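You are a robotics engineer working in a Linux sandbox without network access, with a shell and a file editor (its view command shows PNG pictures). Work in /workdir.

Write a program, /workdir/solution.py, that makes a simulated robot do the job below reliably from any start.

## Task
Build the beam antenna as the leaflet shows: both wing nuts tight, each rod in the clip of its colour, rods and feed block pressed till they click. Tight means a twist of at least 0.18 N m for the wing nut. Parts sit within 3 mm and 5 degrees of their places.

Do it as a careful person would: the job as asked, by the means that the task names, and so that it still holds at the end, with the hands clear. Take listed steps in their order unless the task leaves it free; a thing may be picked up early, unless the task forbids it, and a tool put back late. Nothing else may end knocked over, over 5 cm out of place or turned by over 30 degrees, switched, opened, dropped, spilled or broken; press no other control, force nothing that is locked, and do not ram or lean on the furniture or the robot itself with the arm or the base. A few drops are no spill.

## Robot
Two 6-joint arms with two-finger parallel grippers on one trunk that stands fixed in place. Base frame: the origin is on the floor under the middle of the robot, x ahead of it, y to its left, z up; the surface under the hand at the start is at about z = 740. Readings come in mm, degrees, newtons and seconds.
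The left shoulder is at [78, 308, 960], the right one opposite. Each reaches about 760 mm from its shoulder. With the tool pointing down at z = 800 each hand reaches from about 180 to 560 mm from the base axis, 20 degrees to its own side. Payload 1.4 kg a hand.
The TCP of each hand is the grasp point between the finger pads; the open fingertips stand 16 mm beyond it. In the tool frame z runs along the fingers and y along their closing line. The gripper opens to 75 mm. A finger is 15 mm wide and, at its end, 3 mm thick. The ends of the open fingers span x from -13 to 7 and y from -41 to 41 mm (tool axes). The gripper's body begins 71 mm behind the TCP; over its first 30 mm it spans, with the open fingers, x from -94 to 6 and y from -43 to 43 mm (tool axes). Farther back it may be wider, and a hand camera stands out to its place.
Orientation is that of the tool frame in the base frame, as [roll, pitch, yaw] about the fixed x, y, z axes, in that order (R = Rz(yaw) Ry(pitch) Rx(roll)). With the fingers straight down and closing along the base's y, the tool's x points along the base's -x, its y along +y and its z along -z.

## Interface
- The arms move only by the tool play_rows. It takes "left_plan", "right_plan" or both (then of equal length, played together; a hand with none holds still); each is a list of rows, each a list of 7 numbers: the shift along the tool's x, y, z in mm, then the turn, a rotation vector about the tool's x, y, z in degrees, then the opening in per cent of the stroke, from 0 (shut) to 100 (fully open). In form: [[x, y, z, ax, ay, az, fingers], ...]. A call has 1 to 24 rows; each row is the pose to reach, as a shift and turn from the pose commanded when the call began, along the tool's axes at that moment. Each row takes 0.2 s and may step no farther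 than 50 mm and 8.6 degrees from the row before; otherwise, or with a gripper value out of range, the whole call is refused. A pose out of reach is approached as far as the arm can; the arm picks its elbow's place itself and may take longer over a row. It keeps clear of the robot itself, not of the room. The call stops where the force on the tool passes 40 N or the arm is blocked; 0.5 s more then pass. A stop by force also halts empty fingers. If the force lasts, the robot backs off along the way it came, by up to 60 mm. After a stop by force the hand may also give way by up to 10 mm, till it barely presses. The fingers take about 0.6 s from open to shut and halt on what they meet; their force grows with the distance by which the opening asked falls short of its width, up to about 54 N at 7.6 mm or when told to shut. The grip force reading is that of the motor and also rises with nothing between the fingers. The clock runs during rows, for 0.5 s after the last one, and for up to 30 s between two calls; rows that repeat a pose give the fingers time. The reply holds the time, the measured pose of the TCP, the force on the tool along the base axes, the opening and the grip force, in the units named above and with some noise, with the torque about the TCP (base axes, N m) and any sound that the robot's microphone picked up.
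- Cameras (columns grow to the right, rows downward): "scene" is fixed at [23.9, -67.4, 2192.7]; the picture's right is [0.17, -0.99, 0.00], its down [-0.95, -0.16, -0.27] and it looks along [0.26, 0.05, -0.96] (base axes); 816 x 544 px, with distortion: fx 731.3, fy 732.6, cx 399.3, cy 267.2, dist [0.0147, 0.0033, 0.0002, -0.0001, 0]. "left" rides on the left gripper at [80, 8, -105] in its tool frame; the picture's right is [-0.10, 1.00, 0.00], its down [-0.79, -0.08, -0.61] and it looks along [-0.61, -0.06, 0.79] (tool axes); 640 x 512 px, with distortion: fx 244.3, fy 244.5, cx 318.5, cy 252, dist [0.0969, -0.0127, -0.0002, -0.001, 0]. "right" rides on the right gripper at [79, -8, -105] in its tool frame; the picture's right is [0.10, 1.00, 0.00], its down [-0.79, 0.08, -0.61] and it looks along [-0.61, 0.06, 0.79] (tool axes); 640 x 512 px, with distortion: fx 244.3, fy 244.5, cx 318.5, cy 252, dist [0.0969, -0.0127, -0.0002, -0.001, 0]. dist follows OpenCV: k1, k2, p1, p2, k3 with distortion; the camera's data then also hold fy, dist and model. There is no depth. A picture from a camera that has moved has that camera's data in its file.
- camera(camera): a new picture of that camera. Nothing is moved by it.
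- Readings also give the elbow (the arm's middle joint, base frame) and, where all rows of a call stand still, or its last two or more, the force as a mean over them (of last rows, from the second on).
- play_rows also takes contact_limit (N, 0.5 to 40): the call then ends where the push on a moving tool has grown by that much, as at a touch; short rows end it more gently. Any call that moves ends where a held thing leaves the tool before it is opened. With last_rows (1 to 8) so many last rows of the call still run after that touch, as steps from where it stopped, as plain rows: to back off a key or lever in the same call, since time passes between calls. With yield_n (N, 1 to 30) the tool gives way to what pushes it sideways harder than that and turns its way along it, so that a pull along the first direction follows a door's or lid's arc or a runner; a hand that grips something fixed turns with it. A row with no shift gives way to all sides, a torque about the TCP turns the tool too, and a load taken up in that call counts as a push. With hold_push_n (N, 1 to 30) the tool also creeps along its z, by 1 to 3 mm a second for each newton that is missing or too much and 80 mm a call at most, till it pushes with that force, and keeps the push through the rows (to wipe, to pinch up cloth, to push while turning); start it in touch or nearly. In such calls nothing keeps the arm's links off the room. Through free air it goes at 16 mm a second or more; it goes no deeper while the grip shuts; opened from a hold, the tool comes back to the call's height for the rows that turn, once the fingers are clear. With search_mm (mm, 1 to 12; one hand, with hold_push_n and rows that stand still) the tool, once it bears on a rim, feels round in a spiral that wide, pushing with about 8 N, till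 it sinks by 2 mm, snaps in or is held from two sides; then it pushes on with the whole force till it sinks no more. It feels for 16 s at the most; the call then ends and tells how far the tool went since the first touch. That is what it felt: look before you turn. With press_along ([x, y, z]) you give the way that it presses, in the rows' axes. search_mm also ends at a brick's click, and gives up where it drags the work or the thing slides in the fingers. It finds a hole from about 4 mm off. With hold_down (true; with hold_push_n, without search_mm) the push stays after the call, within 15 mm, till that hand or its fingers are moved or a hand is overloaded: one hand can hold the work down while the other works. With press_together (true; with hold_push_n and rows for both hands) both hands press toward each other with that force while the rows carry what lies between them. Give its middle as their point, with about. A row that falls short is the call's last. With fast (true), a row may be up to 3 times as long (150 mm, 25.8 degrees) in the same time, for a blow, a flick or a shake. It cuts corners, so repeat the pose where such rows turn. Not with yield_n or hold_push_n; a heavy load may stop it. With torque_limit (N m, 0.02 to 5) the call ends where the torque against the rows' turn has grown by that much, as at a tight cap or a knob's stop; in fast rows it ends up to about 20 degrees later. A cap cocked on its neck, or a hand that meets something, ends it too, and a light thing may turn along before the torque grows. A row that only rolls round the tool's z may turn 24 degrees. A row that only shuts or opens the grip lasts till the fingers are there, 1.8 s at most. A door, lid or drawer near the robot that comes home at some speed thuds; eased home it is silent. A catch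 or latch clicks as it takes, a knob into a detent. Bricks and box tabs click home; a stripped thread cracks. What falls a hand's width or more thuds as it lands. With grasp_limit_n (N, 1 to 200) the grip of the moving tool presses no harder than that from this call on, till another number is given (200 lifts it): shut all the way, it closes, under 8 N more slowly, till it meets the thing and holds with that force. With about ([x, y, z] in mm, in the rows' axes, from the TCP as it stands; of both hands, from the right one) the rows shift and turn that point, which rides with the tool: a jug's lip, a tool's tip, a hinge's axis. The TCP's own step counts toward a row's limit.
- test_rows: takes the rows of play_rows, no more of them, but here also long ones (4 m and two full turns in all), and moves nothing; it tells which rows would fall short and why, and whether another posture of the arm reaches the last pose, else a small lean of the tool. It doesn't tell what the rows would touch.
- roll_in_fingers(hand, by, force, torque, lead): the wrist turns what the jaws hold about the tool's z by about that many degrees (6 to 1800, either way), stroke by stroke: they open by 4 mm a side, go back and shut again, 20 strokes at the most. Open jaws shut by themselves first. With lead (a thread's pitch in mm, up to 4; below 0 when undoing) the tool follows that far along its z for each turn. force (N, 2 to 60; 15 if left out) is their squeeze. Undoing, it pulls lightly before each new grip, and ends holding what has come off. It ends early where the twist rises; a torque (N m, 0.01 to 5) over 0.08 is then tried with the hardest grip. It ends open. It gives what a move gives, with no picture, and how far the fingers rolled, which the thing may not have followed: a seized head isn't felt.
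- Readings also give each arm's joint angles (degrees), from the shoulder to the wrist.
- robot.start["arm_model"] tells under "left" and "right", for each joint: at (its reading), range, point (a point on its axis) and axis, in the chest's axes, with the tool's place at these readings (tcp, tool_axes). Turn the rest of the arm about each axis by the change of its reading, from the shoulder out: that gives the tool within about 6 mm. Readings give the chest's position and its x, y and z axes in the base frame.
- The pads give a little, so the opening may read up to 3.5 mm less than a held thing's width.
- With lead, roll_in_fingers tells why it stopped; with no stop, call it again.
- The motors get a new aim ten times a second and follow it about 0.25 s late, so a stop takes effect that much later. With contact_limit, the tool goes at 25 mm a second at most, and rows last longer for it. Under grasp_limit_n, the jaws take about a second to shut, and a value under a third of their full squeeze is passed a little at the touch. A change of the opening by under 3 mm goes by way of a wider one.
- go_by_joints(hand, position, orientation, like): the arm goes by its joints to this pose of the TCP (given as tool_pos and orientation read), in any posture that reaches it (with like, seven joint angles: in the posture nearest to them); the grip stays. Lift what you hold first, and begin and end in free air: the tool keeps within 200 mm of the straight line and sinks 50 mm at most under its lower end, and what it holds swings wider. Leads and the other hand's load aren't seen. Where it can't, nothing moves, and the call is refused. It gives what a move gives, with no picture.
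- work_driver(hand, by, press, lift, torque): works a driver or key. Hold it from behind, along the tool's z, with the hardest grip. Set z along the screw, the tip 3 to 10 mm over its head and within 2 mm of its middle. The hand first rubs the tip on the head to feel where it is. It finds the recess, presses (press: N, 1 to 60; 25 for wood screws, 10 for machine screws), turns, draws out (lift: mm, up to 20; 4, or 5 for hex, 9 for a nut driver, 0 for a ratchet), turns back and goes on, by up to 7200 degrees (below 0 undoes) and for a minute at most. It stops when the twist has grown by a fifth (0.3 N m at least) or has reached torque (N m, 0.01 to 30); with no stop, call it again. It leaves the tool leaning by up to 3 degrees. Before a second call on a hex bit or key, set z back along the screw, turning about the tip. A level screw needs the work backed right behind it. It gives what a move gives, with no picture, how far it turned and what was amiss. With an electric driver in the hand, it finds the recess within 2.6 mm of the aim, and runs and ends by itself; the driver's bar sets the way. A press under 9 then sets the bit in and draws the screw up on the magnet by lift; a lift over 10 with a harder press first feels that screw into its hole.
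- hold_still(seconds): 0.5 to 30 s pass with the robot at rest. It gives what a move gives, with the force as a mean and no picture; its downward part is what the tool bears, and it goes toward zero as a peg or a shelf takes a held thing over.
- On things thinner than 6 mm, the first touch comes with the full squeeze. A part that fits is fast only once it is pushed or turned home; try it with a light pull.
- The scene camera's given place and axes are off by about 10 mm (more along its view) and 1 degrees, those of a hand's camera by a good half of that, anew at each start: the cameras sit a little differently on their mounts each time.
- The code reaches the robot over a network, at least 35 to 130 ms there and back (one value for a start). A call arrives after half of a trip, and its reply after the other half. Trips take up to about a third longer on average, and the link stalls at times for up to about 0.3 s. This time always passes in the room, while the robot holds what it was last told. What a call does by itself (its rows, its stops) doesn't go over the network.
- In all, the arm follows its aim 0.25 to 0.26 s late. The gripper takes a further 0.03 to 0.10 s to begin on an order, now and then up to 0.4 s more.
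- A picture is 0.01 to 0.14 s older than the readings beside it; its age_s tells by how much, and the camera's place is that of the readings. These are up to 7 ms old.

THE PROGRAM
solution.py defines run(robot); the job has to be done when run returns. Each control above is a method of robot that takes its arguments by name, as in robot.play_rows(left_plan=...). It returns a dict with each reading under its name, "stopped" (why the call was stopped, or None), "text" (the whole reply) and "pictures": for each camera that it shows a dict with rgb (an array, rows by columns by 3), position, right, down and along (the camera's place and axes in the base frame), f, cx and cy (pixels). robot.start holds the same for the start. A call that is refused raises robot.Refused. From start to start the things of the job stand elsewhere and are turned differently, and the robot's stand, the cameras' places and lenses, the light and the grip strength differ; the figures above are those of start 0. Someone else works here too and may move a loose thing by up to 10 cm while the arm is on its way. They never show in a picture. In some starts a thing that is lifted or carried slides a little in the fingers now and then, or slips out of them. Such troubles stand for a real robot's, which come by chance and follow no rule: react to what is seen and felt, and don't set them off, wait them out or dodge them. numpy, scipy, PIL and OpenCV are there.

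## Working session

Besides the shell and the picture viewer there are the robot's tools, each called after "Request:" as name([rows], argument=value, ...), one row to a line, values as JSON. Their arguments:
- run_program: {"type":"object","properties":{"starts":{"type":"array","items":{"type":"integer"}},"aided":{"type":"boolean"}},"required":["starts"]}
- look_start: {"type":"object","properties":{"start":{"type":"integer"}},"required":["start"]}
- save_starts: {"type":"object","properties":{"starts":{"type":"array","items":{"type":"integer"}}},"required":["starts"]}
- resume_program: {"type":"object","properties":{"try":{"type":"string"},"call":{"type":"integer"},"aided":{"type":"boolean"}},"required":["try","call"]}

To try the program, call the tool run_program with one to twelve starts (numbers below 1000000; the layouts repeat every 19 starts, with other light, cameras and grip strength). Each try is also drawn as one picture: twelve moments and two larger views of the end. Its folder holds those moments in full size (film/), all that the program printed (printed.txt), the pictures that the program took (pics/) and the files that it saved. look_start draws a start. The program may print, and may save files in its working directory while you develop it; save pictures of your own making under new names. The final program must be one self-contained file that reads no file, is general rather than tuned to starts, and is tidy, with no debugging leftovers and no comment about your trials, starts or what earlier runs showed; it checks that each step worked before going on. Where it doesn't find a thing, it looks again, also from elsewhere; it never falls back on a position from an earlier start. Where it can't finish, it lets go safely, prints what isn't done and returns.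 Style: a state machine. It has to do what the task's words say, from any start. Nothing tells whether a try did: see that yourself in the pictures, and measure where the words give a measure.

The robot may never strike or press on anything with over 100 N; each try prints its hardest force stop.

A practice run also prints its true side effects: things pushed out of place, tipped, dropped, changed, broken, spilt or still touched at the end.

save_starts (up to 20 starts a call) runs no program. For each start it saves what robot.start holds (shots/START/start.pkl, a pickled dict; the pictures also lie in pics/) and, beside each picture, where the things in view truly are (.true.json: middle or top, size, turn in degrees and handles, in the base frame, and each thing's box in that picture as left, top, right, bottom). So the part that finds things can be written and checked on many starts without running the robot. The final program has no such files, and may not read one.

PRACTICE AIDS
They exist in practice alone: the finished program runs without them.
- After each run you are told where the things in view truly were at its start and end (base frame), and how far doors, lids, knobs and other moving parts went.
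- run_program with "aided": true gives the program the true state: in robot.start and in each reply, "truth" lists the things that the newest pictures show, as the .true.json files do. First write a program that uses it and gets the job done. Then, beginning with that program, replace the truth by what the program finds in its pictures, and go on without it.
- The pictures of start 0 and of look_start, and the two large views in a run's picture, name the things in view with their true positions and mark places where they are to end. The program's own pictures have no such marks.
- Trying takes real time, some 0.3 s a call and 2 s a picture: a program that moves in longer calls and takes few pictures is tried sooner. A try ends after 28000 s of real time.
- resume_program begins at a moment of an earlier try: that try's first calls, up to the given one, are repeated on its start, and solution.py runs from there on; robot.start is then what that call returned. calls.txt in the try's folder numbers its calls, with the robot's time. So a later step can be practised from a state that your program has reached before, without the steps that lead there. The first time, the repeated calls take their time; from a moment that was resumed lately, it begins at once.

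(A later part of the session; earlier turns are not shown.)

```bash
cd /workdir; cat src/g_arm.py
```

```text
# ---------------------------------------------------------------------------- one arm

BACK_OFF, RISE, SKY = 32.0, 26.0, 90.0
BRACKET_WEIGHT = 1.4


class Trouble(Exception):
    """A step did not work as planned."""


def read_pose(reply, side):
    T = shift(reply[side + "_tool_pos"])
    T[:3, :3] = Rotation.from_euler("xyz", reply[side + "_orientation"], degrees=True).as_matrix()
    return T


def row_lengths(poses):
    """The steps between these poses, as shares of the longest step that a row may take."""
    steps = differences(poses[1:], poses[:-1])
    return np.maximum(np.linalg.norm(steps[:, :3], axis=1) / 50, np.linalg.norm(steps[:, 3:], axis=1) / 8.6)


class Arm:
    """Moves one hand to true poses on the bench, allowing for the soft joints and their friction."""

    STIFFNESS = np.radians([80, 80, 80, 10, 10, 10])
    FRICTION = np.array([[-0.24, -0.85, -0.55, -0.35, -0.3, -0.3], [0.26, 0.85, 0.4, 0.35, 0.3, 0.33]])
    TUCKED = np.array([0, 5, 95, 76, 90, 0.0])

    def __init__(self, robot, side, bench):
        self.robot, self.side, self.bench, self.sign = robot, side, bench, 1 if side == "left" else -1
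        self.chain = Chain(robot.start["arm_model"][side], np.array(robot.start["chest position"]))
        self.mount = inverse(read_pose(robot.start, side)) @ View(robot.start["pictures"][side]).pose
        self.calibration = Calibration(self.chain, np.eye(4), self.mount)
        self.correction, self.load, self.clicked = np.eye(4), None, False
        self.parking = self.TUCKED + [40 * self.sign * self.chain.axes[0, 2], 0, 0, 0, 0, 0]
        self.take(robot.start)
        self.aim, self.asked, self.aim_known = self.joints, STROKE, False

    def take(self, reply):
        self.reply = reply
        self.joints = self.chain.solve(read_pose(reply, self.side)[None])[0]
        self.opening = float(reply[self.side + "_grip_width"])
        self.force = np.array(reply[self.side + "_wrist_force"], float)
        self.torque = np.array(reply[self.side + "_torque"], float)
        self.clicked |= any(sound in str(reply.get("heard")) for sound in ("snap", "click"))

    @property
    def slack(self):
        return self.aim - self.joints

    @property
    def pose(self):
        return self.correction @ self.calibration.tools(self.joints, self.slack)[0]

    @property
    def base(self):
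        return carry(self.calibration.stand, self.chain.points[0])

    def solve(self, poses, slack=0.0):
        return self.calibration.joints(inverse(self.correction) @ np.reshape(poses, (-1, 4, 4)), slack)

    def poses(self, joints):
        return self.correction @ self.calibration.tools(joints)

    def room(self, poses):
        return self.chain.room(self.solve(poses))

    def strain(self, tools):
        """A cost for rows of tool poses, and the ways to and from them, that grows as the joints near their limits.

        A stretched elbow costs extra, as the hand is then less steady.
        """
        back, room, elbow = inverse(self.calibration.stand), np.full(len(tools), np.inf), np.full(len(tools), np.inf)
        for moved in (tools, tools @ shift(0, 0, -BACK_OFF), shift(0, 0, RISE) @ tools):
            if (near := room > 0).any():
                joints = self.chain.solve(back @ moved[near]) - self.calibration.usual_errors
                room[near] = np.minimum(room[near], self.chain.room(joints) + (0 if moved is tools else 2))
                elbow[near] = np.minimum(elbow[near], joints[:, 2])
        costs = (np.maximum(0, 16 - room) / 14) ** 2 + 0.4 * np.maximum(0, 4 - room)
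        costs += (np.maximum(0, 62 - elbow) / 26) ** 2
        return np.where(room > 0, costs, np.inf)

    def balls(self, opening=None):
        """The balls that cover the hand and its load."""
        hand = hand_balls(round(self.opening if opening is None else max(opening, self.opening)))
        return hand if self.load is None else np.vstack([hand, part_balls(*self.load)])

    def effort(self, joints, force, point=(0, 0, 0), torque=(0, 0, 0)):
        """How far the aim must lead these joints to put this force at a point of the tool, and this torque."""
        tool, axes, points = self.chain.forward(joints)
        back = self.calibration.stand[:3, :3].T
        lever = (tool[:, :3, :3] @ np.array(point, float) + tool[:, :3, 3])[:, None] - points
        moment = cross(lever, (np.array(force, float) @ back.T).reshape(-1, 1, 3)) / 1000 + back @ np.array(torque)
        return (axes * moment).sum(2) / self.STIFFNESS

    def jump(self, joints):
        """Goes to a posture in free air by an absolute order, after which the aim is known exactly."""
        tool = self.chain.forward(joints)[0][0]
        like = np.zeros(7)
        like[self.chain.used] = joints
        self.take(self.robot.go_by_joints(
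            hand=self.side, position=tool[:3, 3].tolist(), like=like.tolist(),
            orientation=Rotation.from_matrix(tool[:3, :3]).as_euler("xyz", degrees=True).tolist()))
        self.aim, self.aim_known = np.array(joints, float), not self.reply["stopped"]

    def renew_aim(self):
        """Orders the present posture anew if the aim is in doubt. Where that is refused, the aim is taken as it is."""
        if not self.aim_known:
            with contextlib.suppress(self.robot.Refused):
                self.jump(self.joints)
            self.aim_known = True

    def play(self, aims, opening=None, **options):
        """Plays rows through these aims of the joints, with more rows where the steps are too long.

        The fingers open at once, but close only when the arm has arrived.
        """
        aims = np.vstack([self.aim, aims])
        while (lengths := row_lengths(self.chain.forward(aims)[0])).max() > 0.97:
            long = np.flatnonzero(lengths > 0.97)
            aims = np.insert(aims, long + 1, (aims[long] + aims[long + 1]) / 2, axis=0)
        opening = self.asked if opening is None else opening
        aims, openings = aims[1:], np.where((aims[:-1] == aims[-1]).all(1), opening, max(opening, self.asked))
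        while len(aims):
            tools = self.chain.forward(np.vstack([self.aim, aims[:24]]))[0]
            steps = differences(inverse(tools[0]) @ tools[1:], np.eye(4)[None])
            steps = steps[:np.argmax(np.r_[np.linalg.norm(steps[:, 3:], axis=1), 999] > 168)]
            rows = np.c_[steps, 100 * openings[:len(steps)] / STROKE].round(4).tolist()
            self.asked = openings[len(rows) - 1]
            self.take(self.robot.play_rows(**{self.side + "_plan": rows}, **options))
            if self.reply["stopped"] or "out of reach" in self.reply["text"]:
                self.aim, self.aim_known = self.joints, False
                raise Trouble(f"the {self.side} arm stopped: {self.reply['stopped'] or 'out of reach'}")
            self.aim, aims, openings = aims[len(rows) - 1], aims[len(rows):], openings[len(rows):]

    def grip(self, opening, rows=3):
        self.play([self.aim] * rows, opening)

    def lead(self, path):
        """How far the aim must lead each posture of a path for the joints to overcome their friction."""
        lead, anchor, leads = self.slack.clip(*self.FRICTION), self.joints, []
        for joints in path:
            moved = abs(joints - anchor) > 0.03
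            lead = np.where(moved, np.where(joints > anchor, self.FRICTION[1], self.FRICTION[0]), lead)
            anchor = np.where(moved, joints, anchor)
            leads.append(lead)
        return np.array(leads)

    def travel(self, path, pace=0.8, opening=None, rest=1):
        """Follows a path of postures from the present one, easing in and out; pace 1 is the top speed."""
        path = np.vstack([self.joints, path])
        bends = abs(np.diff(path[:, 2])) / 12
        gone = np.r_[0, np.cumsum(np.maximum(row_lengths(self.chain.forward(path)[0]), bends) + 1e-6)]
        ramp = 1 + 2.5 * min(1, pace + 0.2)
        count = int(np.ceil(gone[-1] / pace + ramp))
        k = np.arange(count) + 0.5
        speed = np.minimum(1, np.minimum(k / ramp, ((count - k) / (ramp + 0.5)) ** 1.5))
        steps = np.column_stack([np.interp(np.cumsum(speed) / speed.sum() * gone[-1], gone, q) for q in path.T])
        aims = steps + self.lead(steps)
        if self.load and self.load[0] == "bracket":
            aims += self.effort(steps, BRACKET_WEIGHT * Z, self.load[1][:3, 3])
        self.play(np.vstack([aims, *[aims[-1]] * rest]), opening)
        note("arrived", rest, difference(*self.chain.forward([path[-1], self.joints])[0]), self.force)

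    def transit(self, goal, opening=None, rises=3):
        """Goes to a posture through free air, on as low a way as clears everything. A long way begins with a rise."""
        if self.chain.room(goal[None])[0] < -6:
            raise Trouble(f"the {self.side} arm cannot reach there")
        self.renew_aim()
        obstacles, balls, share = self.bench.obstacles(), self.balls(opening), np.linspace(0, 1, 49)[:, None]
        far = norm((self.poses(goal)[0] - self.pose)[:3, 3]) > 70
        if rises == 3 and far and obstacles.clearance(self.pose, balls) < 15:
            self.lift_out()
        self.correction = np.eye(4)
        best = None
        for tuck, lift in ((0, 0), (0, 4), (0.15, 3), (0, 9), (0.3, 6), (0.1, 14), (0.5, 9), (0.8, 9), (1, 15)):
            wait = min(0.25, 0.012 * lift + 0.2 * tuck)
            path = self.joints + (goal - self.joints) * ease((share - wait) / (1 - 2 * wait))
            rise = ease(np.minimum(share, 1 - share) / 0.35)
            path += rise * (tuck * (self.TUCKED - path) * [0, 1, 1, 1, 1, 0] - [0, lift, 0, 0, 0, 0])
            poses = self.poses(path)
            gaps, gone = obstacles.clearance(poses, balls), np.r_[0, np.cumsum(row_lengths(poses))]
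            wanted = np.minimum(14, np.minimum(gaps[0] + 12 * gone, gaps[-1] + 12 * (gone[-1] - gone)) - 1)
            lack = (wanted - gaps).max()
            if best is None or lack < best[0]:
                best = lack, path, (gaps - np.minimum(4 if rises else 1, wanted)).min()
            if lack <= 0:
                break
        if best[2] > -1:
            self.travel(best[1][1:], 0.85, opening, 2)
        elif rises:
            self.lift_out()
            self.transit(goal, opening, rises - 1)
        else:
            raise Trouble(f"the {self.side} arm has no free way")

    def hover(self, pose, height, opening=None):
        """Goes to this height above a pose, or to a lower one if that is out of reach."""
        above = np.array([shift(0, 0, share * height) @ pose for share in (1, 0.7, 0.4)])
        self.transit(self.solve(above[np.argmax(np.minimum(self.room(above), 0))])[0], opening)

    def approach(self, goal, opening=None):
        """Goes to a pose near the work, from above unless the hand is already there."""
        off = difference(goal, self.pose)
        if norm(off[:3]) > 15 or norm(off[3:]) > 12 or not self.aim_known:
            self.hover(goal, RISE, opening)
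        self.slide(goal, 0.35, opening, 2)

    def withdraw(self, step, pace):
        """Takes the open hand away by this shift. Where that is out of reach, it leans the hand or goes less far."""
        axis = unit(cross(self.pose[:3, 3] - self.base, Z))
        ways = np.array(list(itertools.product((1, 0.7, 0.4), (0, 4, -4, 8, -8, 13))))
        goals = np.array([nudge(self.pose, np.r_[share * step, lean * axis]) for share, lean in ways])
        costs = np.maximum(0, -self.room(goals)) + 6 * (1 - ways[:, 0]) + abs(ways[:, 1]) / 6
        self.slide(goals[costs.argmin()], pace, rest=2)

    def rise(self, height=RISE, pace=0.35):
        self.withdraw(height * Z, pace)

    def back_off(self):
        self.withdraw(-BACK_OFF * self.pose[:3, 2], 0.3)

    def lift_out(self):
        """Lifts the hand and its load, first drawing them sideways from under anything above, or into reach."""
        obstacles, balls, pose = self.bench.obstacles(), self.balls(), self.pose

        def cost(way):
            out_of_reach = max(0, -self.room([shift(corner) @ pose for corner in way]).min())
            return obstacles.shortfall(pose, balls, [*way, way[-1] + SKY * Z]) + out_of_reach + norm(way[-1][:2]) / 60

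        ways = [[RISE * Z]]
        if cost(ways[0]) > 0.5:
            for height, length, yaw in itertools.product((5, 12), (15, 30, 50, 80), range(0, 360, 30)):
                aside = carry(turn(yaw * Z), length * X)
                ways.append([height * Z, height * Z + aside, RISE * Z + aside])
        *via, goal = (shift(corner) @ pose for corner in min(ways, key=cost))
        note("lift out", len(ways), goal[:3, 3] - pose[:3, 3])
        self.slide(goal, 0.2 if via else 0.35, rest=2, via=via)

    def touch_down(self):
        """Lowers the load till it meets whatever lies under it."""
        height = carry(self.pose, part_balls(*self.load)[:, :3])[:, 2].min() - TABLE
        path = self.line(self.pose, shift(0, 0, -height) @ self.pose)
        with contextlib.suppress(Trouble):
            self.play(path + self.lead(path), contact_limit=6)

    def let_go(self, opening):
        self.load = None
        self.grip(opening)

    def press(self, tool, force, point):
        """Presses straight down with a point of the tool, which meets firm ground when the tool has this pose."""
        joints = self.solve(tool)
        aim = joints[0] + self.effort(joints, -force * Z, point)[0]
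        aim += 0.5 * self.lead(self.solve(shift(0, 0, -3) @ tool))[0] * (force > 0)
        self.play([self.aim + share * (aim - self.aim) for share in (0.35, 0.7, 1)])

    def park(self):
        if abs(self.joints - self.parking).max() > 4:
            self.transit(self.parking)

    def viewpoint(self, target, height, swing=0):
        """A posture with the hand at this height from which the camera looks as steeply as it can at the target."""
        azimuth, mount = heading(target - self.base), self.calibration.mount
        sight, poses, slants = unit(mount[:3, 2] - 0.38 * mount[:3, 1]), [], []
        for lean, back, side in itertools.product(range(0, 41, 8), (6, 0), (0, -25, 25)):
            T = turn(azimuth * Z) @ turn(-lean * Y) @ turn((swing + side) * Z) @ turn(back * Y) @ DOWN
            ray, eye = T[:3, :3] @ sight, T[:3, :3] @ mount[:3, 3]
            distance = (height + eye[2] - target[2]) / max(-ray[2], 0.2)
            poses.append(shift(target - distance * ray - eye) @ T)
            slants.append(distance + abs(side))
        poses = np.array(poses)
        good = (self.room(poses) > 6) & (self.bench.obstacles().clearance(poses, self.balls(STROKE)) > 10)
        return self.solve(poses[np.argmin(np.where(good, slants, np.inf))])[0] if good.any() else None

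    def line(self, start, goal):
        """The postures along a straight line between two poses."""
        count = int(3 * row_lengths(np.array([start, goal]))[0]) + 1
        return self.solve([blend(start, goal, (k + 1) / count) for k in range(count)])

    def slide(self, goal, pace=0.3, opening=None, rest=1, via=()):
        path = np.vstack([self.line(*ends) for ends in zip((self.pose, *via), (*via, goal))])
        if self.chain.room(path).min() < min(-6, self.chain.room(self.joints[None])[0] - 3):
            raise Trouble(f"the {self.side} arm cannot reach there")
        lead = self.lead(path)[-1]
        self.travel(path + self.solve(goal, lead) - path[-1], pace, opening, rest)

    def settle(self, goal, within=0.7, tries=4, point=(0, 0, 0), height=2.0):
        """Nudges the joints, each from the side on which it rests, till a point of the tool is at its goal."""
        for attempt in range(tries + 1):
            off = difference(goal @ shift(point), self.pose @ shift(point))
            if attempt == tries or (norm(off[:2]) < within and abs(off[2]) < height and norm(off[3:]) < 1.5):
                return off
            error, due = self.nudges(off, point, np.array([within, within, height, 1.5, 1.5, 1.5]))
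            lead = np.where(due, self.FRICTION[(error > 0).astype(int), range(6)], self.slack)
            lead = np.where(due & (self.slack * error > 0), (lead + self.slack) / 2, lead)
            play = self.calibration.errors(self.joints, lead) - self.calibration.errors(self.joints, self.slack)
            aim = self.joints + error - play[0] + lead
            self.play([self.aim + share * (aim - self.aim) for share in (0.6, 0.9, 1)])

    def nudges(self, off, point, tolerance):
        """The turns of as few joints as will do, for a small move of a point of the tool."""
        place = self.poses(self.joints + np.vstack([np.zeros(6), 0.1 * np.eye(6)])) @ shift(point)
        J = differences(place[1:], place[:1]).T / 0.1 / tolerance[:, None]
        best = None
        for due in itertools.product((False, True), repeat=6):
            used = J * due
            error = np.linalg.solve(used.T @ used + 0.05 * np.eye(6), used.T @ (off / tolerance))
            flips = np.array(due) * (0.1 + 0.15 * (self.slack * error < 0))
            cost = norm(J @ error - off / tolerance) ** 2 + flips.sum() + 0.05 * error @ error
            if best is None or cost < best[0]:
                best = cost, error, np.array(due)
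        return best[1:]

    def picture(self):
        picture = self.robot.camera(camera=self.side)["pictures"][self.side]
        self.joints = self.chain.solve((View(picture).pose @ inverse(self.mount))[None])[0]
        return picture

    def study_fingers(self, pictures, opening):
        """Finds how the camera sits on the hand from pictures of the empty fingers."""
        views = [View(picture) for picture in pictures]
        for view in views:
            view.pose = self.calibration.mount
        shape, eye, doubt = hand_shape(round(opening, 1)), views[0].pose[:3, 3], Calibration.DOUBT[30:]
        starts = sorted(itertools.product((0, -5, 5, -10, 10), (0, -4, 4, -8, 8), (0, -7, 7, -14, 14)), key=norm)
        results = []
        for start in starts:
            results.append(fit(shape, shift(start), views, doubt, (6, 4, 2), prior=np.eye(4), most=120, pivot=eye))
            if len(results) > 6 and max(result[1] for result in results) > 0.78:
                break
        pose = max(results, key=lambda result: result[1])[0]
        pose, found, information = fit(shape, pose, views, doubt, (3, 2), prior=np.eye(4), pivot=eye)
        if found > 0.55:
            self.calibration.add_glance(inverse(pose) @ views[0].pose, information / len(views))
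        return found

    def look(self, picture=None, learn=True):
        """Takes a picture and locates it on the bench, which also teaches the calibration and finds the boom."""
        view, calibration, bench = View(picture or self.picture()), self.calibration, self.bench
        view.pose, doubt = calibration.expect(self.joints, self.slack)
        if not learn:
            doubt = doubt + spread(1.5, 1.5, 2, 0.3, 0.3, 0.3)
        tool = view.pose @ inverse(calibration.mount)
        hide_hand(view, tool, self.opening, 3 if calibration.glances else 14)
        others = [(shape_of(self.load[0]), tool @ self.load[1])] if self.load else []
        blur = 240 * np.sqrt(np.trace(doubt[:3, :3]) / 200 ** 2 + np.radians(1) ** 2 * np.trace(doubt[3:, 3:]))
        start = find_board(view, doubt) if blur > 9 else None
        pose, view.found, information, boom = bench.locate(view, doubt, (7, 4, 2), others, start)
        if view.found < 0.55:
            pose, view.found, information, boom = bench.locate(view, 9 * doubt, (14, 8, 4, 2), others, start)
        view.doubt = doubt
        if view.found > 0.52:
            view.pose, bench.boom = pose, boom
            view.doubt = np.linalg.inv(np.linalg.inv(doubt) + calibration.trust(information))
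            if learn:
                calibration.add_sight(self.joints, self.slack, pose, information)
        self.correction = view.pose @ inverse(calibration.expect(self.joints, self.slack)[0])
        view.tool = view.pose @ inverse(calibration.mount)
        note("look", self.side, view.found, difference(pose, tool @ calibration.mount), "boom", carry(bench.boom, BOOM.middle) - BOOM.middle, view)
        return view

    def close_up(self, view):
        """The same picture in the tool's frame, for a look at what the fingers hold."""
        view = copy.copy(view)
        view.pose, view.doubt = self.calibration.mount, Calibration.GRAIN
        hide_hand(view, np.eye(4), self.opening, 1)
        return view
```

```bash
cd /workdir; grep -n "grip\|plan\|follow\|STATE" runs/036_start86/log.txt | cut -c1-200 | head -70
```

```text
45:[28 54.9]    plan nut 2 4.05 right 9.1 20.0 True 16.48
50:[31 89.5]    follow nut 2 0.68 0.78 [ 0.53 -0.16 -0.21 -0.3   0.37 -0.72] [ 1.54 -0.47 -3.23 -8.49  1.95 -4.05]
53:[31 89.5]    plan nut 2 5.05 right 9.1 44.0 True 16.43
58:[34 95.0]    follow nut 2 0.78 0.84 [ 0.4   0.41 -0.01  0.31 -0.66  0.21] [ 0.86  0.63 -0.63  0.78 -3.94  0.61]
63:[38 99.8]    grip 1.8 0.36 0.45 [10.97 14.82  6.22  0.9   0.17 -2.7 ] [ 0.51 -0.9   2.2  -2.01 -4.17 -4.09]
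66:[41 103.7]    follow nut 2 0.09 0.34 [ 0.64 -0.02  0.05 -0.14 -0.21  2.16] [ 12.74  -0.47   1.59   4.17  -7.19 -27.32]
80:[48 118.3]    plan nut 2 2.8 right 2.6 12.0 True 18.65
86:[53 133.5]    follow nut 2 0.67 0.71 [-0.36  0.37 -0.02 -0.05 -0.12  0.8 ] [-0.04  0.27  0.   -1.   -1.87  0.99]
91:[58 139.5]    grip 2.1 0.35 0.0 [ 1.5   1.33  0.3   2.47 -2.58 -0.91] [-0.58 -0.18 -0.5   3.03 -1.48 -4.82]
94:[61 143.1]    follow nut 2 0.73 0.75 [ 1.56  1.05  0.02 -0.71 -1.17 -6.47] [ 1.87  0.93  0.08 -1.47 -2.71 -7.1 ]
97:[61 143.1]    plan nut 2 2.86 left 2.6 12.0 True 9.06
103:[67 157.3]    follow nut 2 0.64 0.69 [-0.14 -0.35  0.18 -0.85 -0.35 -0.77] [-0.06 -0.83  0.13 -2.6  -0.82 -0.97]
108:[72 163.1]    grip 2.1 0.0 0.0 [ 0.02  0.01  0.   -0.12  0.16  0.58] [0. 0. 0. 0. 0. 0.]
111:[75 166.7]    follow nut 2 0.65 0.67 [-0.17 -0.5   0.08 -1.21  0.02  0.55] [-0.29 -0.54  0.45 -1.94  0.14  0.76]
114:[75 166.7]    plan bracket 0.16 left 18.5 30.5 False 20.0
119:[79 173.2]    follow bracket 0.05 0.07 [ 0.44  0.04 -0.01 -0.01 -0.04 -0.19] [ 3.8   2.83  0.06 -0.24  0.48 -0.56]
133:[85 188.2]    plan bracket 0.0 left 18.5 30.5 False 0.0
139:[90 202.9]    follow bracket 0.78 0.78 [-0.13 -0.24  0.03 -0.02 -0.13  0.11] [-0.15 -0.19  0.13 -0.01 -0.74  0.35]
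144:[94 207.7]    grip 17.5 0.75 0.75 [-0.3  -0.09  0.17 -0.17 -0.27  0.03] [-0.01  0.03  0.12 -0.1  -0.18  0.13]
```

```bash
cd /workdir; cat dev/show.py | head -40; sed -n 40,115p runs/036_start86/log.txt | cut -c1-220; python dev/show.py 036_start86 53 58 67 72 2>&1 | tail -3
```

```text
"""show.py RUN n1 n2 ..: crops round the hand of the views at these calls"""
from exp import *
run=sys.argv[1]; a=[x for x in sys.argv[2:] if not x.startswith('-')]; full='-f' in sys.argv; bare='-b' in sys.argv; want=list(map(int,a)); ims=[]
R=[int(x[2:]) for x in sys.argv if x.startswith('-r')]; R=R[0] if R else 60
with open(f'/workdir/runs/{run}/views.pkl','rb') as f:
    while True:
        try: d=pickle.load(f)
        except EOFError: break
        N=d['note']
        if N['n'] in want:
            v=unpack(d); items=[(shape_of(N['load'][0]),v.tool@N['load'][1])] if N['load'] else [(shape_of(N['name']),N['loose'][N['name']])] if N['name'] in N['loose'] else []
            im=draw(v,[] if bare else items,1 if full else 200/R,None if full else around(v,carry(v.tool,(0,0,25)),R),gain=1.3)
            cv2.putText(im,str(N['n']),(4,16),0,.6,(0,0,255),2); ims.append(im)
        if N['n']>max(want): break
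c=min(len(ims),2 if full else 4); ims+=[ims[0]*0]*(-len(ims)%c)
cv2.imwrite('/workdir/v/s.png',np.vstack([np.hstack(ims[i:i+c]) for i in range(0,len(ims),c)]))
[28 54.9]    seen nut 2 0.66 0.28 [-210.55   63.51  745.31] 116.29
[28 54.9]    seen black 0.6 0.21 [ 91.92 240.99 763.53] 0.07
[28 54.9]    seen brown 0.6 0.17 [-168.84  344.9   761.69] 90.93
[28 54.9] == SEEK  cpu 41
[28 54.9] == CHOOSE  cpu 41
[28 54.9]    plan nut 2 4.05 right 9.1 20.0 True 16.48
[28 54.9] == PICK nut 2 cpu 42
[29 87.7]    arrived 2 [ 0.73  0.35 -0.44  0.12  0.09 -0.03] [ 1.   0.9 -1.4]
[30 89.5]    arrived 2 [ 1.08  0.39  2.56  0.35 -0.27  0.14] [ 0.  -0.1  1.5]
[31 89.5]    look right 0.79 [ 0.09 -0.86 -0.25 -0.04 -0.05  0.2 ] boom [ 0.17 -0.02 -0.01]
[31 89.5]    follow nut 2 0.68 0.78 [ 0.53 -0.16 -0.21 -0.3   0.37 -0.72] [ 1.54 -0.47 -3.23 -8.49  1.95 -4.05]
[31 89.5] == CHOOSE  cpu 42
[31 89.5]    truth ([-211.0, 63.0, 745.0], 121.0, 113) ([55.0, -74.0, 762.0], -94.0, 0)
[31 89.5]    plan nut 2 5.05 right 9.1 44.0 True 16.43
[31 89.5] == PICK nut 2 cpu 43
[32 93.2]    arrived 2 [-1.21 -0.41 -1.24 -0.13  0.09  0.11] [-0.4 -0.7 -0.7]
[33 95.0]    arrived 2 [ 2.07  0.35  2.34  0.27 -0.22 -0.02] [-0.2 -0.9  1.1]
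[34 95.0]    look right 0.8 [ 0.24 -0.16 -0.04  0.04  0.    0.04] boom [ 0.15 -0.12 -0.01]
[34 95.0]    follow nut 2 0.78 0.84 [ 0.4   0.41 -0.01  0.31 -0.66  0.21] [ 0.86  0.63 -0.63  0.78 -3.94  0.61]
[35 96.6]    arrived 0 [-0.23  0.43  1.06  0.12 -0.2   0.01] [-1.1 -0.7  0.8]
[36 98.0]    arrived 0 [ 0.37  0.18  0.25  0.08 -0.29 -0.09] [-0.4 -2.4  1.4]
[36 98.0]    at grasp [ 0.4   0.23  0.28  0.08 -0.29 -0.09] [-0.4 -2.4  1.4]
[38 99.8]    look right 0.82 [-0.14 -0.07  0.88  0.19  0.12  0.08] boom [-0.08 -0.27 -0.03]
[38 99.8]    grip 1.8 0.36 0.45 [10.97 14.82  6.22  0.9   0.17 -2.7 ] [ 0.51 -0.9   2.2  -2.01 -4.17 -4.09]
[40 103.7]    arrived 2 [-0.25 -0.92  0.72 -0.17  0.18  0.14] [0.7 0.2 0. ]
[41 103.7]    look right 0.83 [-0.56 -0.61  0.13  0.04  0.07  0.1 ] boom [-0.12 -0.06 -0.02]
[41 103.7]    follow nut 2 0.09 0.34 [ 0.64 -0.02  0.05 -0.14 -0.21  2.16] [ 12.74  -0.47   1.59   4.17  -7.19 -27.32]
[41 103.7]    LOST nut 2 [-201.46   67.76  746.27]
[41 103.7] == SEEK  cpu 45
[41 103.7]    truth ([-207.0, 91.0, 750.0], 132.0, 4) ([55.0, -74.0, 762.0], -94.0, 0)
[43 110.0]    arrived 2 [-1.01 -1.68 -1.7   0.45  0.53 -0.1 ] [-0.2  0.8 -0.8]
[45 115.0]    arrived 2 [ 1.62 -1.64  3.46 -0.16 -0.43 -0.85] [0.  0.4 0.6]
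[46 115.0]    look left 0.74 [-0.68  0.   -0.11  0.01  0.08 -0.17] boom [-0.05  0.3   0.01]
[47 118.3]    arrived 2 [-0.17  0.73 -0.55  0.21  0.17  0.21] [-0.1 -0.3 -1.5]
[48 118.3]    look left 0.78 [ 0.    0.7  -0.31 -0.16 -0.08 -0.13] boom [-0.25  0.04 -0.02]
[48 118.3]    seen nut 2 0.7 0.21 [-206.3    90.77  749.69] 4.72
[48 118.3] == SEEK  cpu 46
[48 118.3]    truth ([-207.0, 91.0, 750.0], 132.0, 4) ([55.0, -74.0, 762.0], -94.0, 0)
[48 118.3] == CHOOSE  cpu 46
[48 118.3]    truth ([-207.0, 91.0, 750.0], 132.0, 4) ([55.0, -74.0, 762.0], -94.0, 0)
[48 118.3]    plan nut 2 2.8 right 2.6 12.0 True 18.65
[48 118.3] == PICK nut 2 cpu 48
[49 125.1]    arrived 2 [ 0.21  1.79 -1.47 -0.33  0.39  0.1 ] [-0.3 -0.4 -0.2]
[51 131.7]    arrived 2 [ 1.    2.27  1.65  0.47 -0.    0.27] [ 0.4 -0.3  0.5]
[52 133.5]    arrived 2 [ 0.68  1.65  1.23  0.6  -0.1   0.01] [ 0.  -0.7  0.7]
[53 133.5]    look right 0.81 [-0.47 -0.16  0.04 -0.02  0.03  0.06] boom [ 0.15 -0.05 -0.  ]
[53 133.5]    follow nut 2 0.67 0.71 [-0.36  0.37 -0.02 -0.05 -0.12  0.8 ] [-0.04  0.27  0.   -1.   -1.87  0.99]
[54 135.3]    arrived 0 [ 0.31  1.76  1.24  0.54 -0.2   0.18] [-1.3 -2.4  0.1]
[56 137.9]    arrived 0 [-0.14 -0.7  -0.11 -0.22  0.24  0.14] [-1.1 -1.5  0.7]
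[56 137.9]    at grasp [-0.09 -0.71 -0.08 -0.21  0.23  0.13] [-1.1 -1.5  0.7]
[58 139.5]    look right 0.78 [-0.08  0.13 -0.54  0.02 -0.1   0.05] boom [ 0.54 -0.01  0.01]
[58 139.5]    grip 2.1 0.35 0.0 [ 1.5   1.33  0.3   2.47 -2.58 -0.91] [-0.58 -0.18 -0.5   3.03 -1.48 -4.82]
[60 143.1]    arrived 2 [-0.32  0.78  0.75 -0.06  0.01 -0.08] [0.6 0.6 0.4]
[61 143.1]    look right 0.81 [-0.76  0.47  0.04  0.05  0.05  0.13] boom [ 0.28 -0.09 -0.04]
[61 143.1]    follow nut 2 0.73 0.75 [ 1.56  1.05  0.02 -0.71 -1.17 -6.47] [ 1.87  0.93  0.08 -1.47 -2.71 -7.1 ]
[61 143.1] == CHOOSE  cpu 48
[61 143.1]    truth ([-205.0, 92.0, 750.0], 126.0, 4) ([55.0, -74.0, 762.0], -94.0, 0)
[61 143.1]    plan nut 2 2.86 left 2.6 12.0 True 9.06
[61 143.1] == PICK nut 2 cpu 49
[63 150.3]    arrived 2 [-2.21 -0.38 -0.9   0.18  0.37 -0.11] [ 0.2  0.8 -0.9]
[65 155.5]    arrived 2 [ 0.62  0.33  1.99 -0.16 -0.19 -0.25] [0.  0.5 0.7]
[66 157.3]    arrived 2 [ 0.55 -0.17  0.95 -0.02 -0.28  0.24] [ 0.2 -0.2 -0.6]
[67 157.3]    look left 0.69 [ 0.6  -0.67 -0.19 -0.35 -0.28 -0.05] boom [ 0.48  0.32 -0.  ]
[67 157.3]    follow nut 2 0.64 0.69 [-0.14 -0.35  0.18 -0.85 -0.35 -0.77] [-0.06 -0.83  0.13 -2.6  -0.82 -0.97]
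[68 159.1]    arrived 0 [ 1.14 -1.01  1.58 -0.32 -0.46 -0.1 ] [ 0.  -0.3  0.8]
[69 160.5]    arrived 0 [ 1.   -1.22  1.22 -0.35 -0.26  0.11] [0.  0.4 0.6]
[70 161.7]    at grasp [-0.58 -0.34 -0.25 -0.04  0.22  0.14] [ 1.3 -0.5 -0.4]
[72 163.1]    look left 0.76 [-0.14  0.72 -0.8  -0.01 -0.08 -0.  ] boom [0.47 0.01 0.  ]
[72 163.1]    grip 2.1 0.0 0.0 [ 0.02  0.01  0.   -0.12  0.16  0.58] [0. 0. 0. 0. 0. 0.]
[74 166.7]    arrived 2 [-1.32  0.19 -0.32  0.13  0.09  0.1 ] [ 0.   0.1 -0.8]
[75 166.7]    look left 0.72 [-0.03 -0.26 -0.47 -0.2  -0.05 -0.01] boom [0.7  0.14 0.01]
[75 166.7]    follow nut 2 0.65 0.67 [-0.17 -0.5   0.08 -1.21  0.02  0.55] [-0.29 -0.54  0.45 -1.94  0.14  0.76]
[75 166.7] == CHOOSE  cpu 50
[75 166.7]    truth ([-205.0, 92.0, 750.0], 126.0, 4) ([55.0, -74.0, 762.0], -94.0, 0)
[75 166.7]    plan bracket 0.16 left 18.5 30.5 False 20.0
[75 166.7] == PICK bracket cpu 51
```

View /workdir/v/s.png

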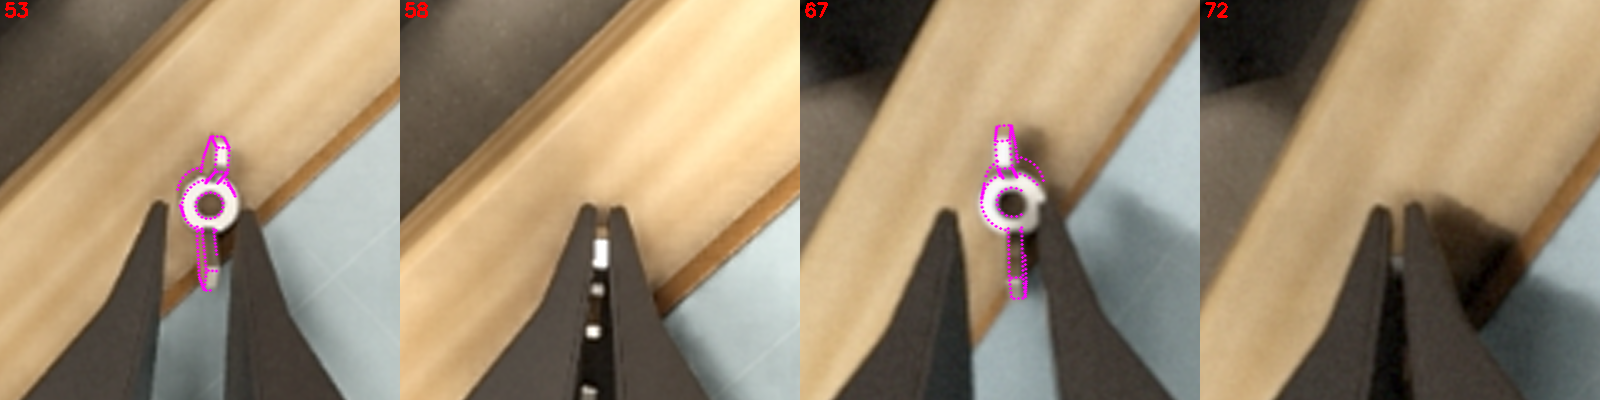

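```bash
cd /workdir; cat src/c_views.py; grep -n "def exposure" -A16 src/*.py
```

```text
# ---------------------------------------------------------------------------- pictures


def grown(mask, by):
    return cv2.dilate(mask.astype(np.uint8), np.ones((2 * by + 1,) * 2, np.uint8)) > 0


class View:
    """One picture with its lens and the best known pose of its camera."""

    def __init__(self, picture):
        self.rgb = np.ascontiguousarray(picture["rgb"], np.uint8)
        self.lens = np.array([[picture["f"], 0, picture["cx"]],
                              [0, picture.get("fy", picture["f"]), picture["cy"]], [0, 0, 1]])
        self.dist = np.array(picture.get("dist", [0] * 5), float)
        self.pose = frame(picture["right"], picture["along"], picture["position"])
        self.blind = np.zeros(self.rgb.shape[:2], bool)
        self.tones, self.odd = cv2.GaussianBlur(self.rgb, (0, 0), 0.6), None

    def pixels(self, points):
        local = (points - self.pose[:3, 3]) @ self.pose[:3, :3]
        depth = np.maximum(local[..., 2], 1e-3)
        x, y = local[..., 0] / depth, local[..., 1] / depth
        k1, k2, p1, p2, k3 = self.dist
        r2 = np.minimum(x * x + y * y, 3.0)
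        scale = 1 + r2 * (k1 + r2 * (k2 + r2 * k3))
        u = x * scale + p2 * r2 + 2 * x * np.clip(p1 * y + p2 * x, -0.01, 0.01)
        v = y * scale + p1 * r2 + 2 * y * np.clip(p1 * y + p2 * x, -0.01, 0.01)
        return np.clip(np.stack([u, v], -1) * self.lens[[0, 1], [0, 1]] + self.lens[:2, 2], -9000, 9000)

    def rays(self, pixels):
        flat = cv2.undistortPoints(np.array(pixels, float).reshape(-1, 1, 2), self.lens, self.dist)[:, 0]
        return unit(np.c_[flat, np.ones(len(flat))]) @ self.pose[:3, :3].T

    def on_level(self, pixels, z):
        rays = self.rays(pixels)
        return self.pose[:3, 3] + rays * ((z - self.pose[2, 3]) / np.minimum(rays[:, 2:], -1e-3))

    def shows(self, pixels, margin=3):
        high, wide = self.blind.shape
        u, v = np.rint(pixels).astype(int).T
        inside = (u >= margin) & (u < wide - margin) & (v >= margin) & (v < high - margin)
        return inside & ~self.blind[v.clip(0, high - 1), u.clip(0, wide - 1)]

    def sample(self, image, pixels):
        grid = pixels.astype(np.float32).reshape(len(pixels), -1, 2)
        values = cv2.remap(image, grid, None, cv2.INTER_LINEAR, borderMode=cv2.BORDER_REPLICATE)
        return values.reshape(*pixels.shape[:-1], -1).astype(np.float32)

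    def covered(self, things, margin):
        """The pixels that these shapes cover, the mat aside."""
        mask = np.zeros(self.blind.shape, np.uint8)
        for shape, pose in things:
            for corners in shape.corners:
                points = carry(pose, corners)
                if np.ptp(corners, axis=0).prod() < 2e6 and (points[:, 2] < self.pose[2, 3]).any():
                    cv2.fillConvexPoly(mask, cv2.convexHull(np.rint(self.pixels(points)).astype(np.int32)), 1)
        return grown(mask, margin)

    def visible(self, shape, pose, others=(), most=None):
        """The indices of a shape's edge samples that this picture should show."""
        eye = carry(inverse(pose), self.pose[:3, 3])
        local, facing = shape.outline(eye)
        points = carry(pose, local)
        index = np.flatnonzero(facing & self.shows(self.pixels(points)))
        if most and len(index) > most:
            nearness = np.cumsum(1 / np.linalg.norm(local[index] - eye, axis=1) ** 2)
            index = index[np.unique(np.searchsorted(nearness, np.linspace(0, nearness[-1], most, endpoint=False)))]
        for other, place in ((shape, pose), *others):
            if len(index):
                back = inverse(place)
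                index = index[~other.hides(carry(back, self.pose[:3, 3]), carry(back, points[index]))]
        return index

    def edges(self, shape, pose, index, reach):
        """Looks across these edge samples for steps in the picture.

        Gives their points, the pixels that each moves across its edge per mm, and the offsets and
        strengths of the steps nearby.
        """
        points = carry(pose, shape.outline(carry(inverse(pose), self.pose[:3, 3]))[0][index])
        pixel = self.pixels(points)
        slopes = (self.pixels(points[:, None] + 0.1 * np.eye(3)) - pixel[:, None]) / 0.1
        along = unit(np.einsum("nk,nki->ni", shape.along[index] @ pose[:3, :3].T, slopes))
        across = along[:, ::-1] * [1, -1]
        steps = np.arange(-reach - 1, reach + 1.1, 0.5)
        grid = (pixel[:, None, None] + steps[:, None, None] * across[:, None, None]
                + np.array([-1.0, 0, 1])[:, None] * along[:, None, None])
        profile = self.sample(self.tones, grid).mean(2)
        change = profile[:, 2:] - profile[:, :-2]
        grey = change.mean(2)
        size = np.sqrt(grey ** 2 + 3 * ((change - grey[..., None]) ** 2).sum(2))
        before, middle, after = size[:, :-2], size[:, 1:-1], size[:, 2:]
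        peak = (middle >= before) & (middle > after)
        offset = steps[2:-2] + 0.25 * (after - before) / np.maximum(2 * middle - before - after, 1e-6)
        contrast = middle / (profile[:, 2:-2].mean(2) + 30)
        strength = np.where(peak, contrast ** 3 / (contrast ** 3 + 0.055 ** 3), 0)
        best = np.argsort(-strength * np.exp(-0.5 * (steps[2:-2] / reach) ** 2), axis=1)[:, :4]
        pick = lambda a: np.take_along_axis(a, best, 1)
        return points, np.einsum("nki,ni->nk", slopes, across), pick(offset).clip(-99, 99), pick(strength)


def exposure(shape, pose, eye, others):
    """The share of a shape's surface that none of the other things hides from the eye."""
    points = carry(pose, thinned(shape.cloud, 5))
    hidden = [other.hides(carry(inverse(place), eye), carry(inverse(place), points)) for other, place in others]
    return 1 - np.any(hidden, axis=0).mean()


def match(offsets, strengths, expected, width):
    """The step that each edge sample most likely belongs to, and how far that can be trusted."""
    likely = strengths * np.exp(-0.5 * ((offsets - expected[:, None]) / width) ** 2)
    total = likely.sum(1)
    return (likely * offsets).sum(1) / (total + 1e-9), total / (total + 0.25)


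def best_start(J, offsets, strengths, mean, covariance):
    """The likely step that brings most edge samples onto steps in the pictures, by a random search."""
    random, root = np.random.default_rng(0), np.linalg.cholesky(covariance)
    tried, slopes = np.zeros((1, len(mean))), (J @ root).astype(np.float32)
    offsets, strengths = (offsets - (J @ mean)[:, None]).astype(np.float32), strengths.astype(np.float32)
    for scatter, count, width in ((1, 300, 1.6), (0.4, 160, 1.2), (0.15, 100, 0.9)):
        tried = tried[np.arange(count) % len(tried)] + scatter * random.standard_normal((count, len(mean)))
        expected = tried.astype(np.float32) @ slopes.T
        score = np.max([strength / (1 + ((offset - expected) / width) ** 4)
                        for offset, strength in zip(offsets.T, strengths.T)], axis=0).mean(1)
        tried = tried[np.argsort(0.002 * (tried ** 2).sum(1) - score)[:8]]
    return mean + root @ tried[0]


def fit_together(shapes, poses, priors, views, covariance, pivot, reaches, others, most):
    """Moves shapes till their edges lie on those of the pictures.

    The covariance tells how far off the prior poses may be, each by a shift and a turn about the pivot.
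    Gives the poses, for each shape how well each edge sample was found, and the information matrix of the match.
    """
    stiffness, count = np.linalg.inv(covariance), len(shapes)
    levers = [shift(carry(inverse(prior), pivot)) for prior in priors]
    for reach in reaches:
        rows = []
        for k, (shape, pose) in enumerate(zip(shapes, poses)):
            rest = [*others, *(item for j, item in enumerate(zip(shapes, poses)) if j != k)]
            for view in views:
                if len(index := view.visible(shape, pose, rest, most)):
                    points, slopes, offsets, strengths = view.edges(shape, pose, index, reach)
                    J = np.zeros((len(index), count, 6))
                    J[:, k] = np.c_[slopes, np.radians(cross(points - (pose @ levers[k])[:3, 3], slopes))]
                    rows.append((J.reshape(len(index), -1), offsets, strengths, np.full(len(index), k)))
        if sum(len(row[0]) for row in rows) < 8:
            return poses, [np.zeros(1)] * count, np.zeros_like(stiffness)
        J, offsets, strengths, owner = (np.concatenate(column) for column in zip(*rows))
        away = np.concatenate([difference(pose @ lever, prior @ lever)
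                               for pose, prior, lever in zip(poses, priors, levers)])
        step, widest = np.zeros(6 * count), reach / 2
        if count == 1 and reach == reaches[0] >= 10:
            step, widest = best_start(J, offsets, strengths, -away, covariance), 1.5
        for width in np.geomspace(widest, max(0.6, 0.4 * widest), 6):
            target, trust = match(offsets, strengths, J @ step, width)
            weight = trust / (1 + width ** 2)
            information = J.T @ (J * weight[:, None])
            step = np.linalg.solve(information + stiffness, J.T @ (weight * target) - stiffness @ away)
        poses = [nudge(pose @ lever, part) @ inverse(lever)
                 for pose, lever, part in zip(poses, levers, step.reshape(-1, 6))]
    found = (strengths * np.exp(-0.5 * ((offsets - (J @ step)[:, None]) / 0.8) ** 2)).max(1)
    return poses, [found[owner == k] for k in range(count)], information


def fit(shape, pose, views, doubt, reaches=(6, 3, 2), others=(), prior=None, most=None, pivot=None):
    """Fits one shape; doubt is a covariance or six standard deviations, about the pivot or the shape's middle.

    Gives the pose, the share of its edges that were found, and the information matrix.
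    """
    prior = pose if prior is None else prior
    pivot = carry(prior, shape.middle) if pivot is None else pivot
    covariance = doubt if np.ndim(doubt) == 2 else np.diag(np.square(doubt))
    poses, found, information = fit_together([shape], [pose], [prior], views, covariance, pivot, reaches, others, most)
    return poses[0], float(found[0].sum() / (len(found[0]) + 10)), information


def lever_matrix(offset):
    """Takes a small shift and turn about one point to the same move about a point at this offset from it."""
    M = np.eye(6)
    M[:3, 3:] = np.radians(cross(np.eye(3), offset)).T
    return M


def spread(*deviations, axes=None):
    """The covariance of a shift and a turn with these standard deviations along and about the axes of a pose."""
    R = np.kron(np.eye(2), np.eye(3) if axes is None else axes[:3, :3])
    return R @ np.diag(np.square(deviations)) @ R.T


def refine(shape, pose, view, doubt, others=(), start=None):
    """Improves a pose by one more picture, whose edges count for less than if their errors were independent.

    Gives the pose, the share of edges found, and the doubt that remains about the shape's middle.
    """
    lever = lever_matrix(carry(pose, shape.middle) - view.pose[:3, 3])
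    doubt = doubt + lever @ view.doubt @ lever.T
    start = pose if start is None else start
    pose, found, information = fit(shape, start, [view], doubt / 6, (5, 3, 2), others, pose, 260)
    return pose, found, np.linalg.inv(np.linalg.inv(doubt) + information / 6)


def search(shape, pose, view, doubt, others=(), starts=1):
    """The best of some fits that begin at a pose and at random round it, and the share of edges found."""
    steps = np.random.default_rng(0).multivariate_normal(np.zeros(6), doubt, starts) * (np.arange(starts) > 0)[:, None]
    middle = shift(shape.middle)
    guesses = (nudge(pose @ middle, step) @ inverse(middle) for step in steps)
    return max((fit(shape, guess, [view], doubt, (12, 6, 3, 2), others, pose, 200)[:2] for guess in guesses),
               key=lambda result: result[1])
src/c_views.py:103:def exposure(shape, pose, eye, others):
src/c_views.py-104-    """The share of a shape's surface that none of the other things hides from the eye."""
src/c_views.py-105-    points = carry(pose, thinned(shape.cloud, 5))
src/c_views.py-106-    hidden = [other.hides(carry(inverse(place), eye), carry(inverse(place), points)) for other, place in others]
src/c_views.py-107-    return 1 - np.any(hidden, axis=0).mean()
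src/c_views.py-108-
src/c_views.py-109-
src/c_views.py-110-def match(offsets, strengths, expected, width):
src/c_views.py-111-    """The step that each edge sample most likely belongs to, and how far that can be trusted."""
src/c_views.py-112-    likely = strengths * np.exp(-0.5 * ((offsets - expected[:, None]) / width) ** 2)
src/c_views.py-113-    total = likely.sum(1)
src/c_views.py-114-    return (likely * offsets).sum(1) / (total + 1e-9), total / (total + 0.25)
src/c_views.py-115-
src/c_views.py-116-
src/c_views.py-117-def best_start(J, offsets, strengths, mean, covariance):
src/c_views.py-118-    """The likely step that brings most edge samples onto steps in the pictures, by a random search."""
src/c_views.py-119-    random, root = np.random.default_rng(0), np.linalg.cholesky(covariance)
--
src/i_job.py:178:    def exposure(self, tool):
src/i_job.py-179-        """How much of the part at hand the camera would see with the tool at this pose."""
src/i_job.py-180-        eye, name = (tool @ self.arm.calibration.mount)[:3, 3], self.name
src/i_job.py-181-        return exposure(shape_of(name), self.bench.loose[name], eye, self.bench.things(name))
src/i_job.py-182-
src/i_job.py-183-    def lookout(self, tool):
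src/i_job.py-184-        """The lowest pose over this one from which the camera has a good view of the part at hand."""
src/i_job.py-185-        heights = np.array([0, 25, 50, 80])
src/i_job.py-186-        poses = np.array([shift(0, 0, height) @ tool for height in heights])
src/i_job.py-187-        merits = np.minimum([self.exposure(pose) for pose in poses], 0.8) - heights / 400
src/i_job.py-188-        return poses[np.argmax(merits * (self.arm.room(poses) > 0))]
src/i_job.py-189-
src/i_job.py-190-    def watch_load(self, view):
src/i_job.py-191-        """Measures how the part sits in the fingers. Gives how far it has slid, or raises Trouble if it is gone."""
src/i_job.py-192-        arm, shape, held = self.arm, shape_of(self.name), self.arm.load[1]
src/i_job.py-193-        view = arm.close_up(view)
src/i_job.py-194-        kept, found, _ = refine(shape, held, view, self.grip_doubt)
```

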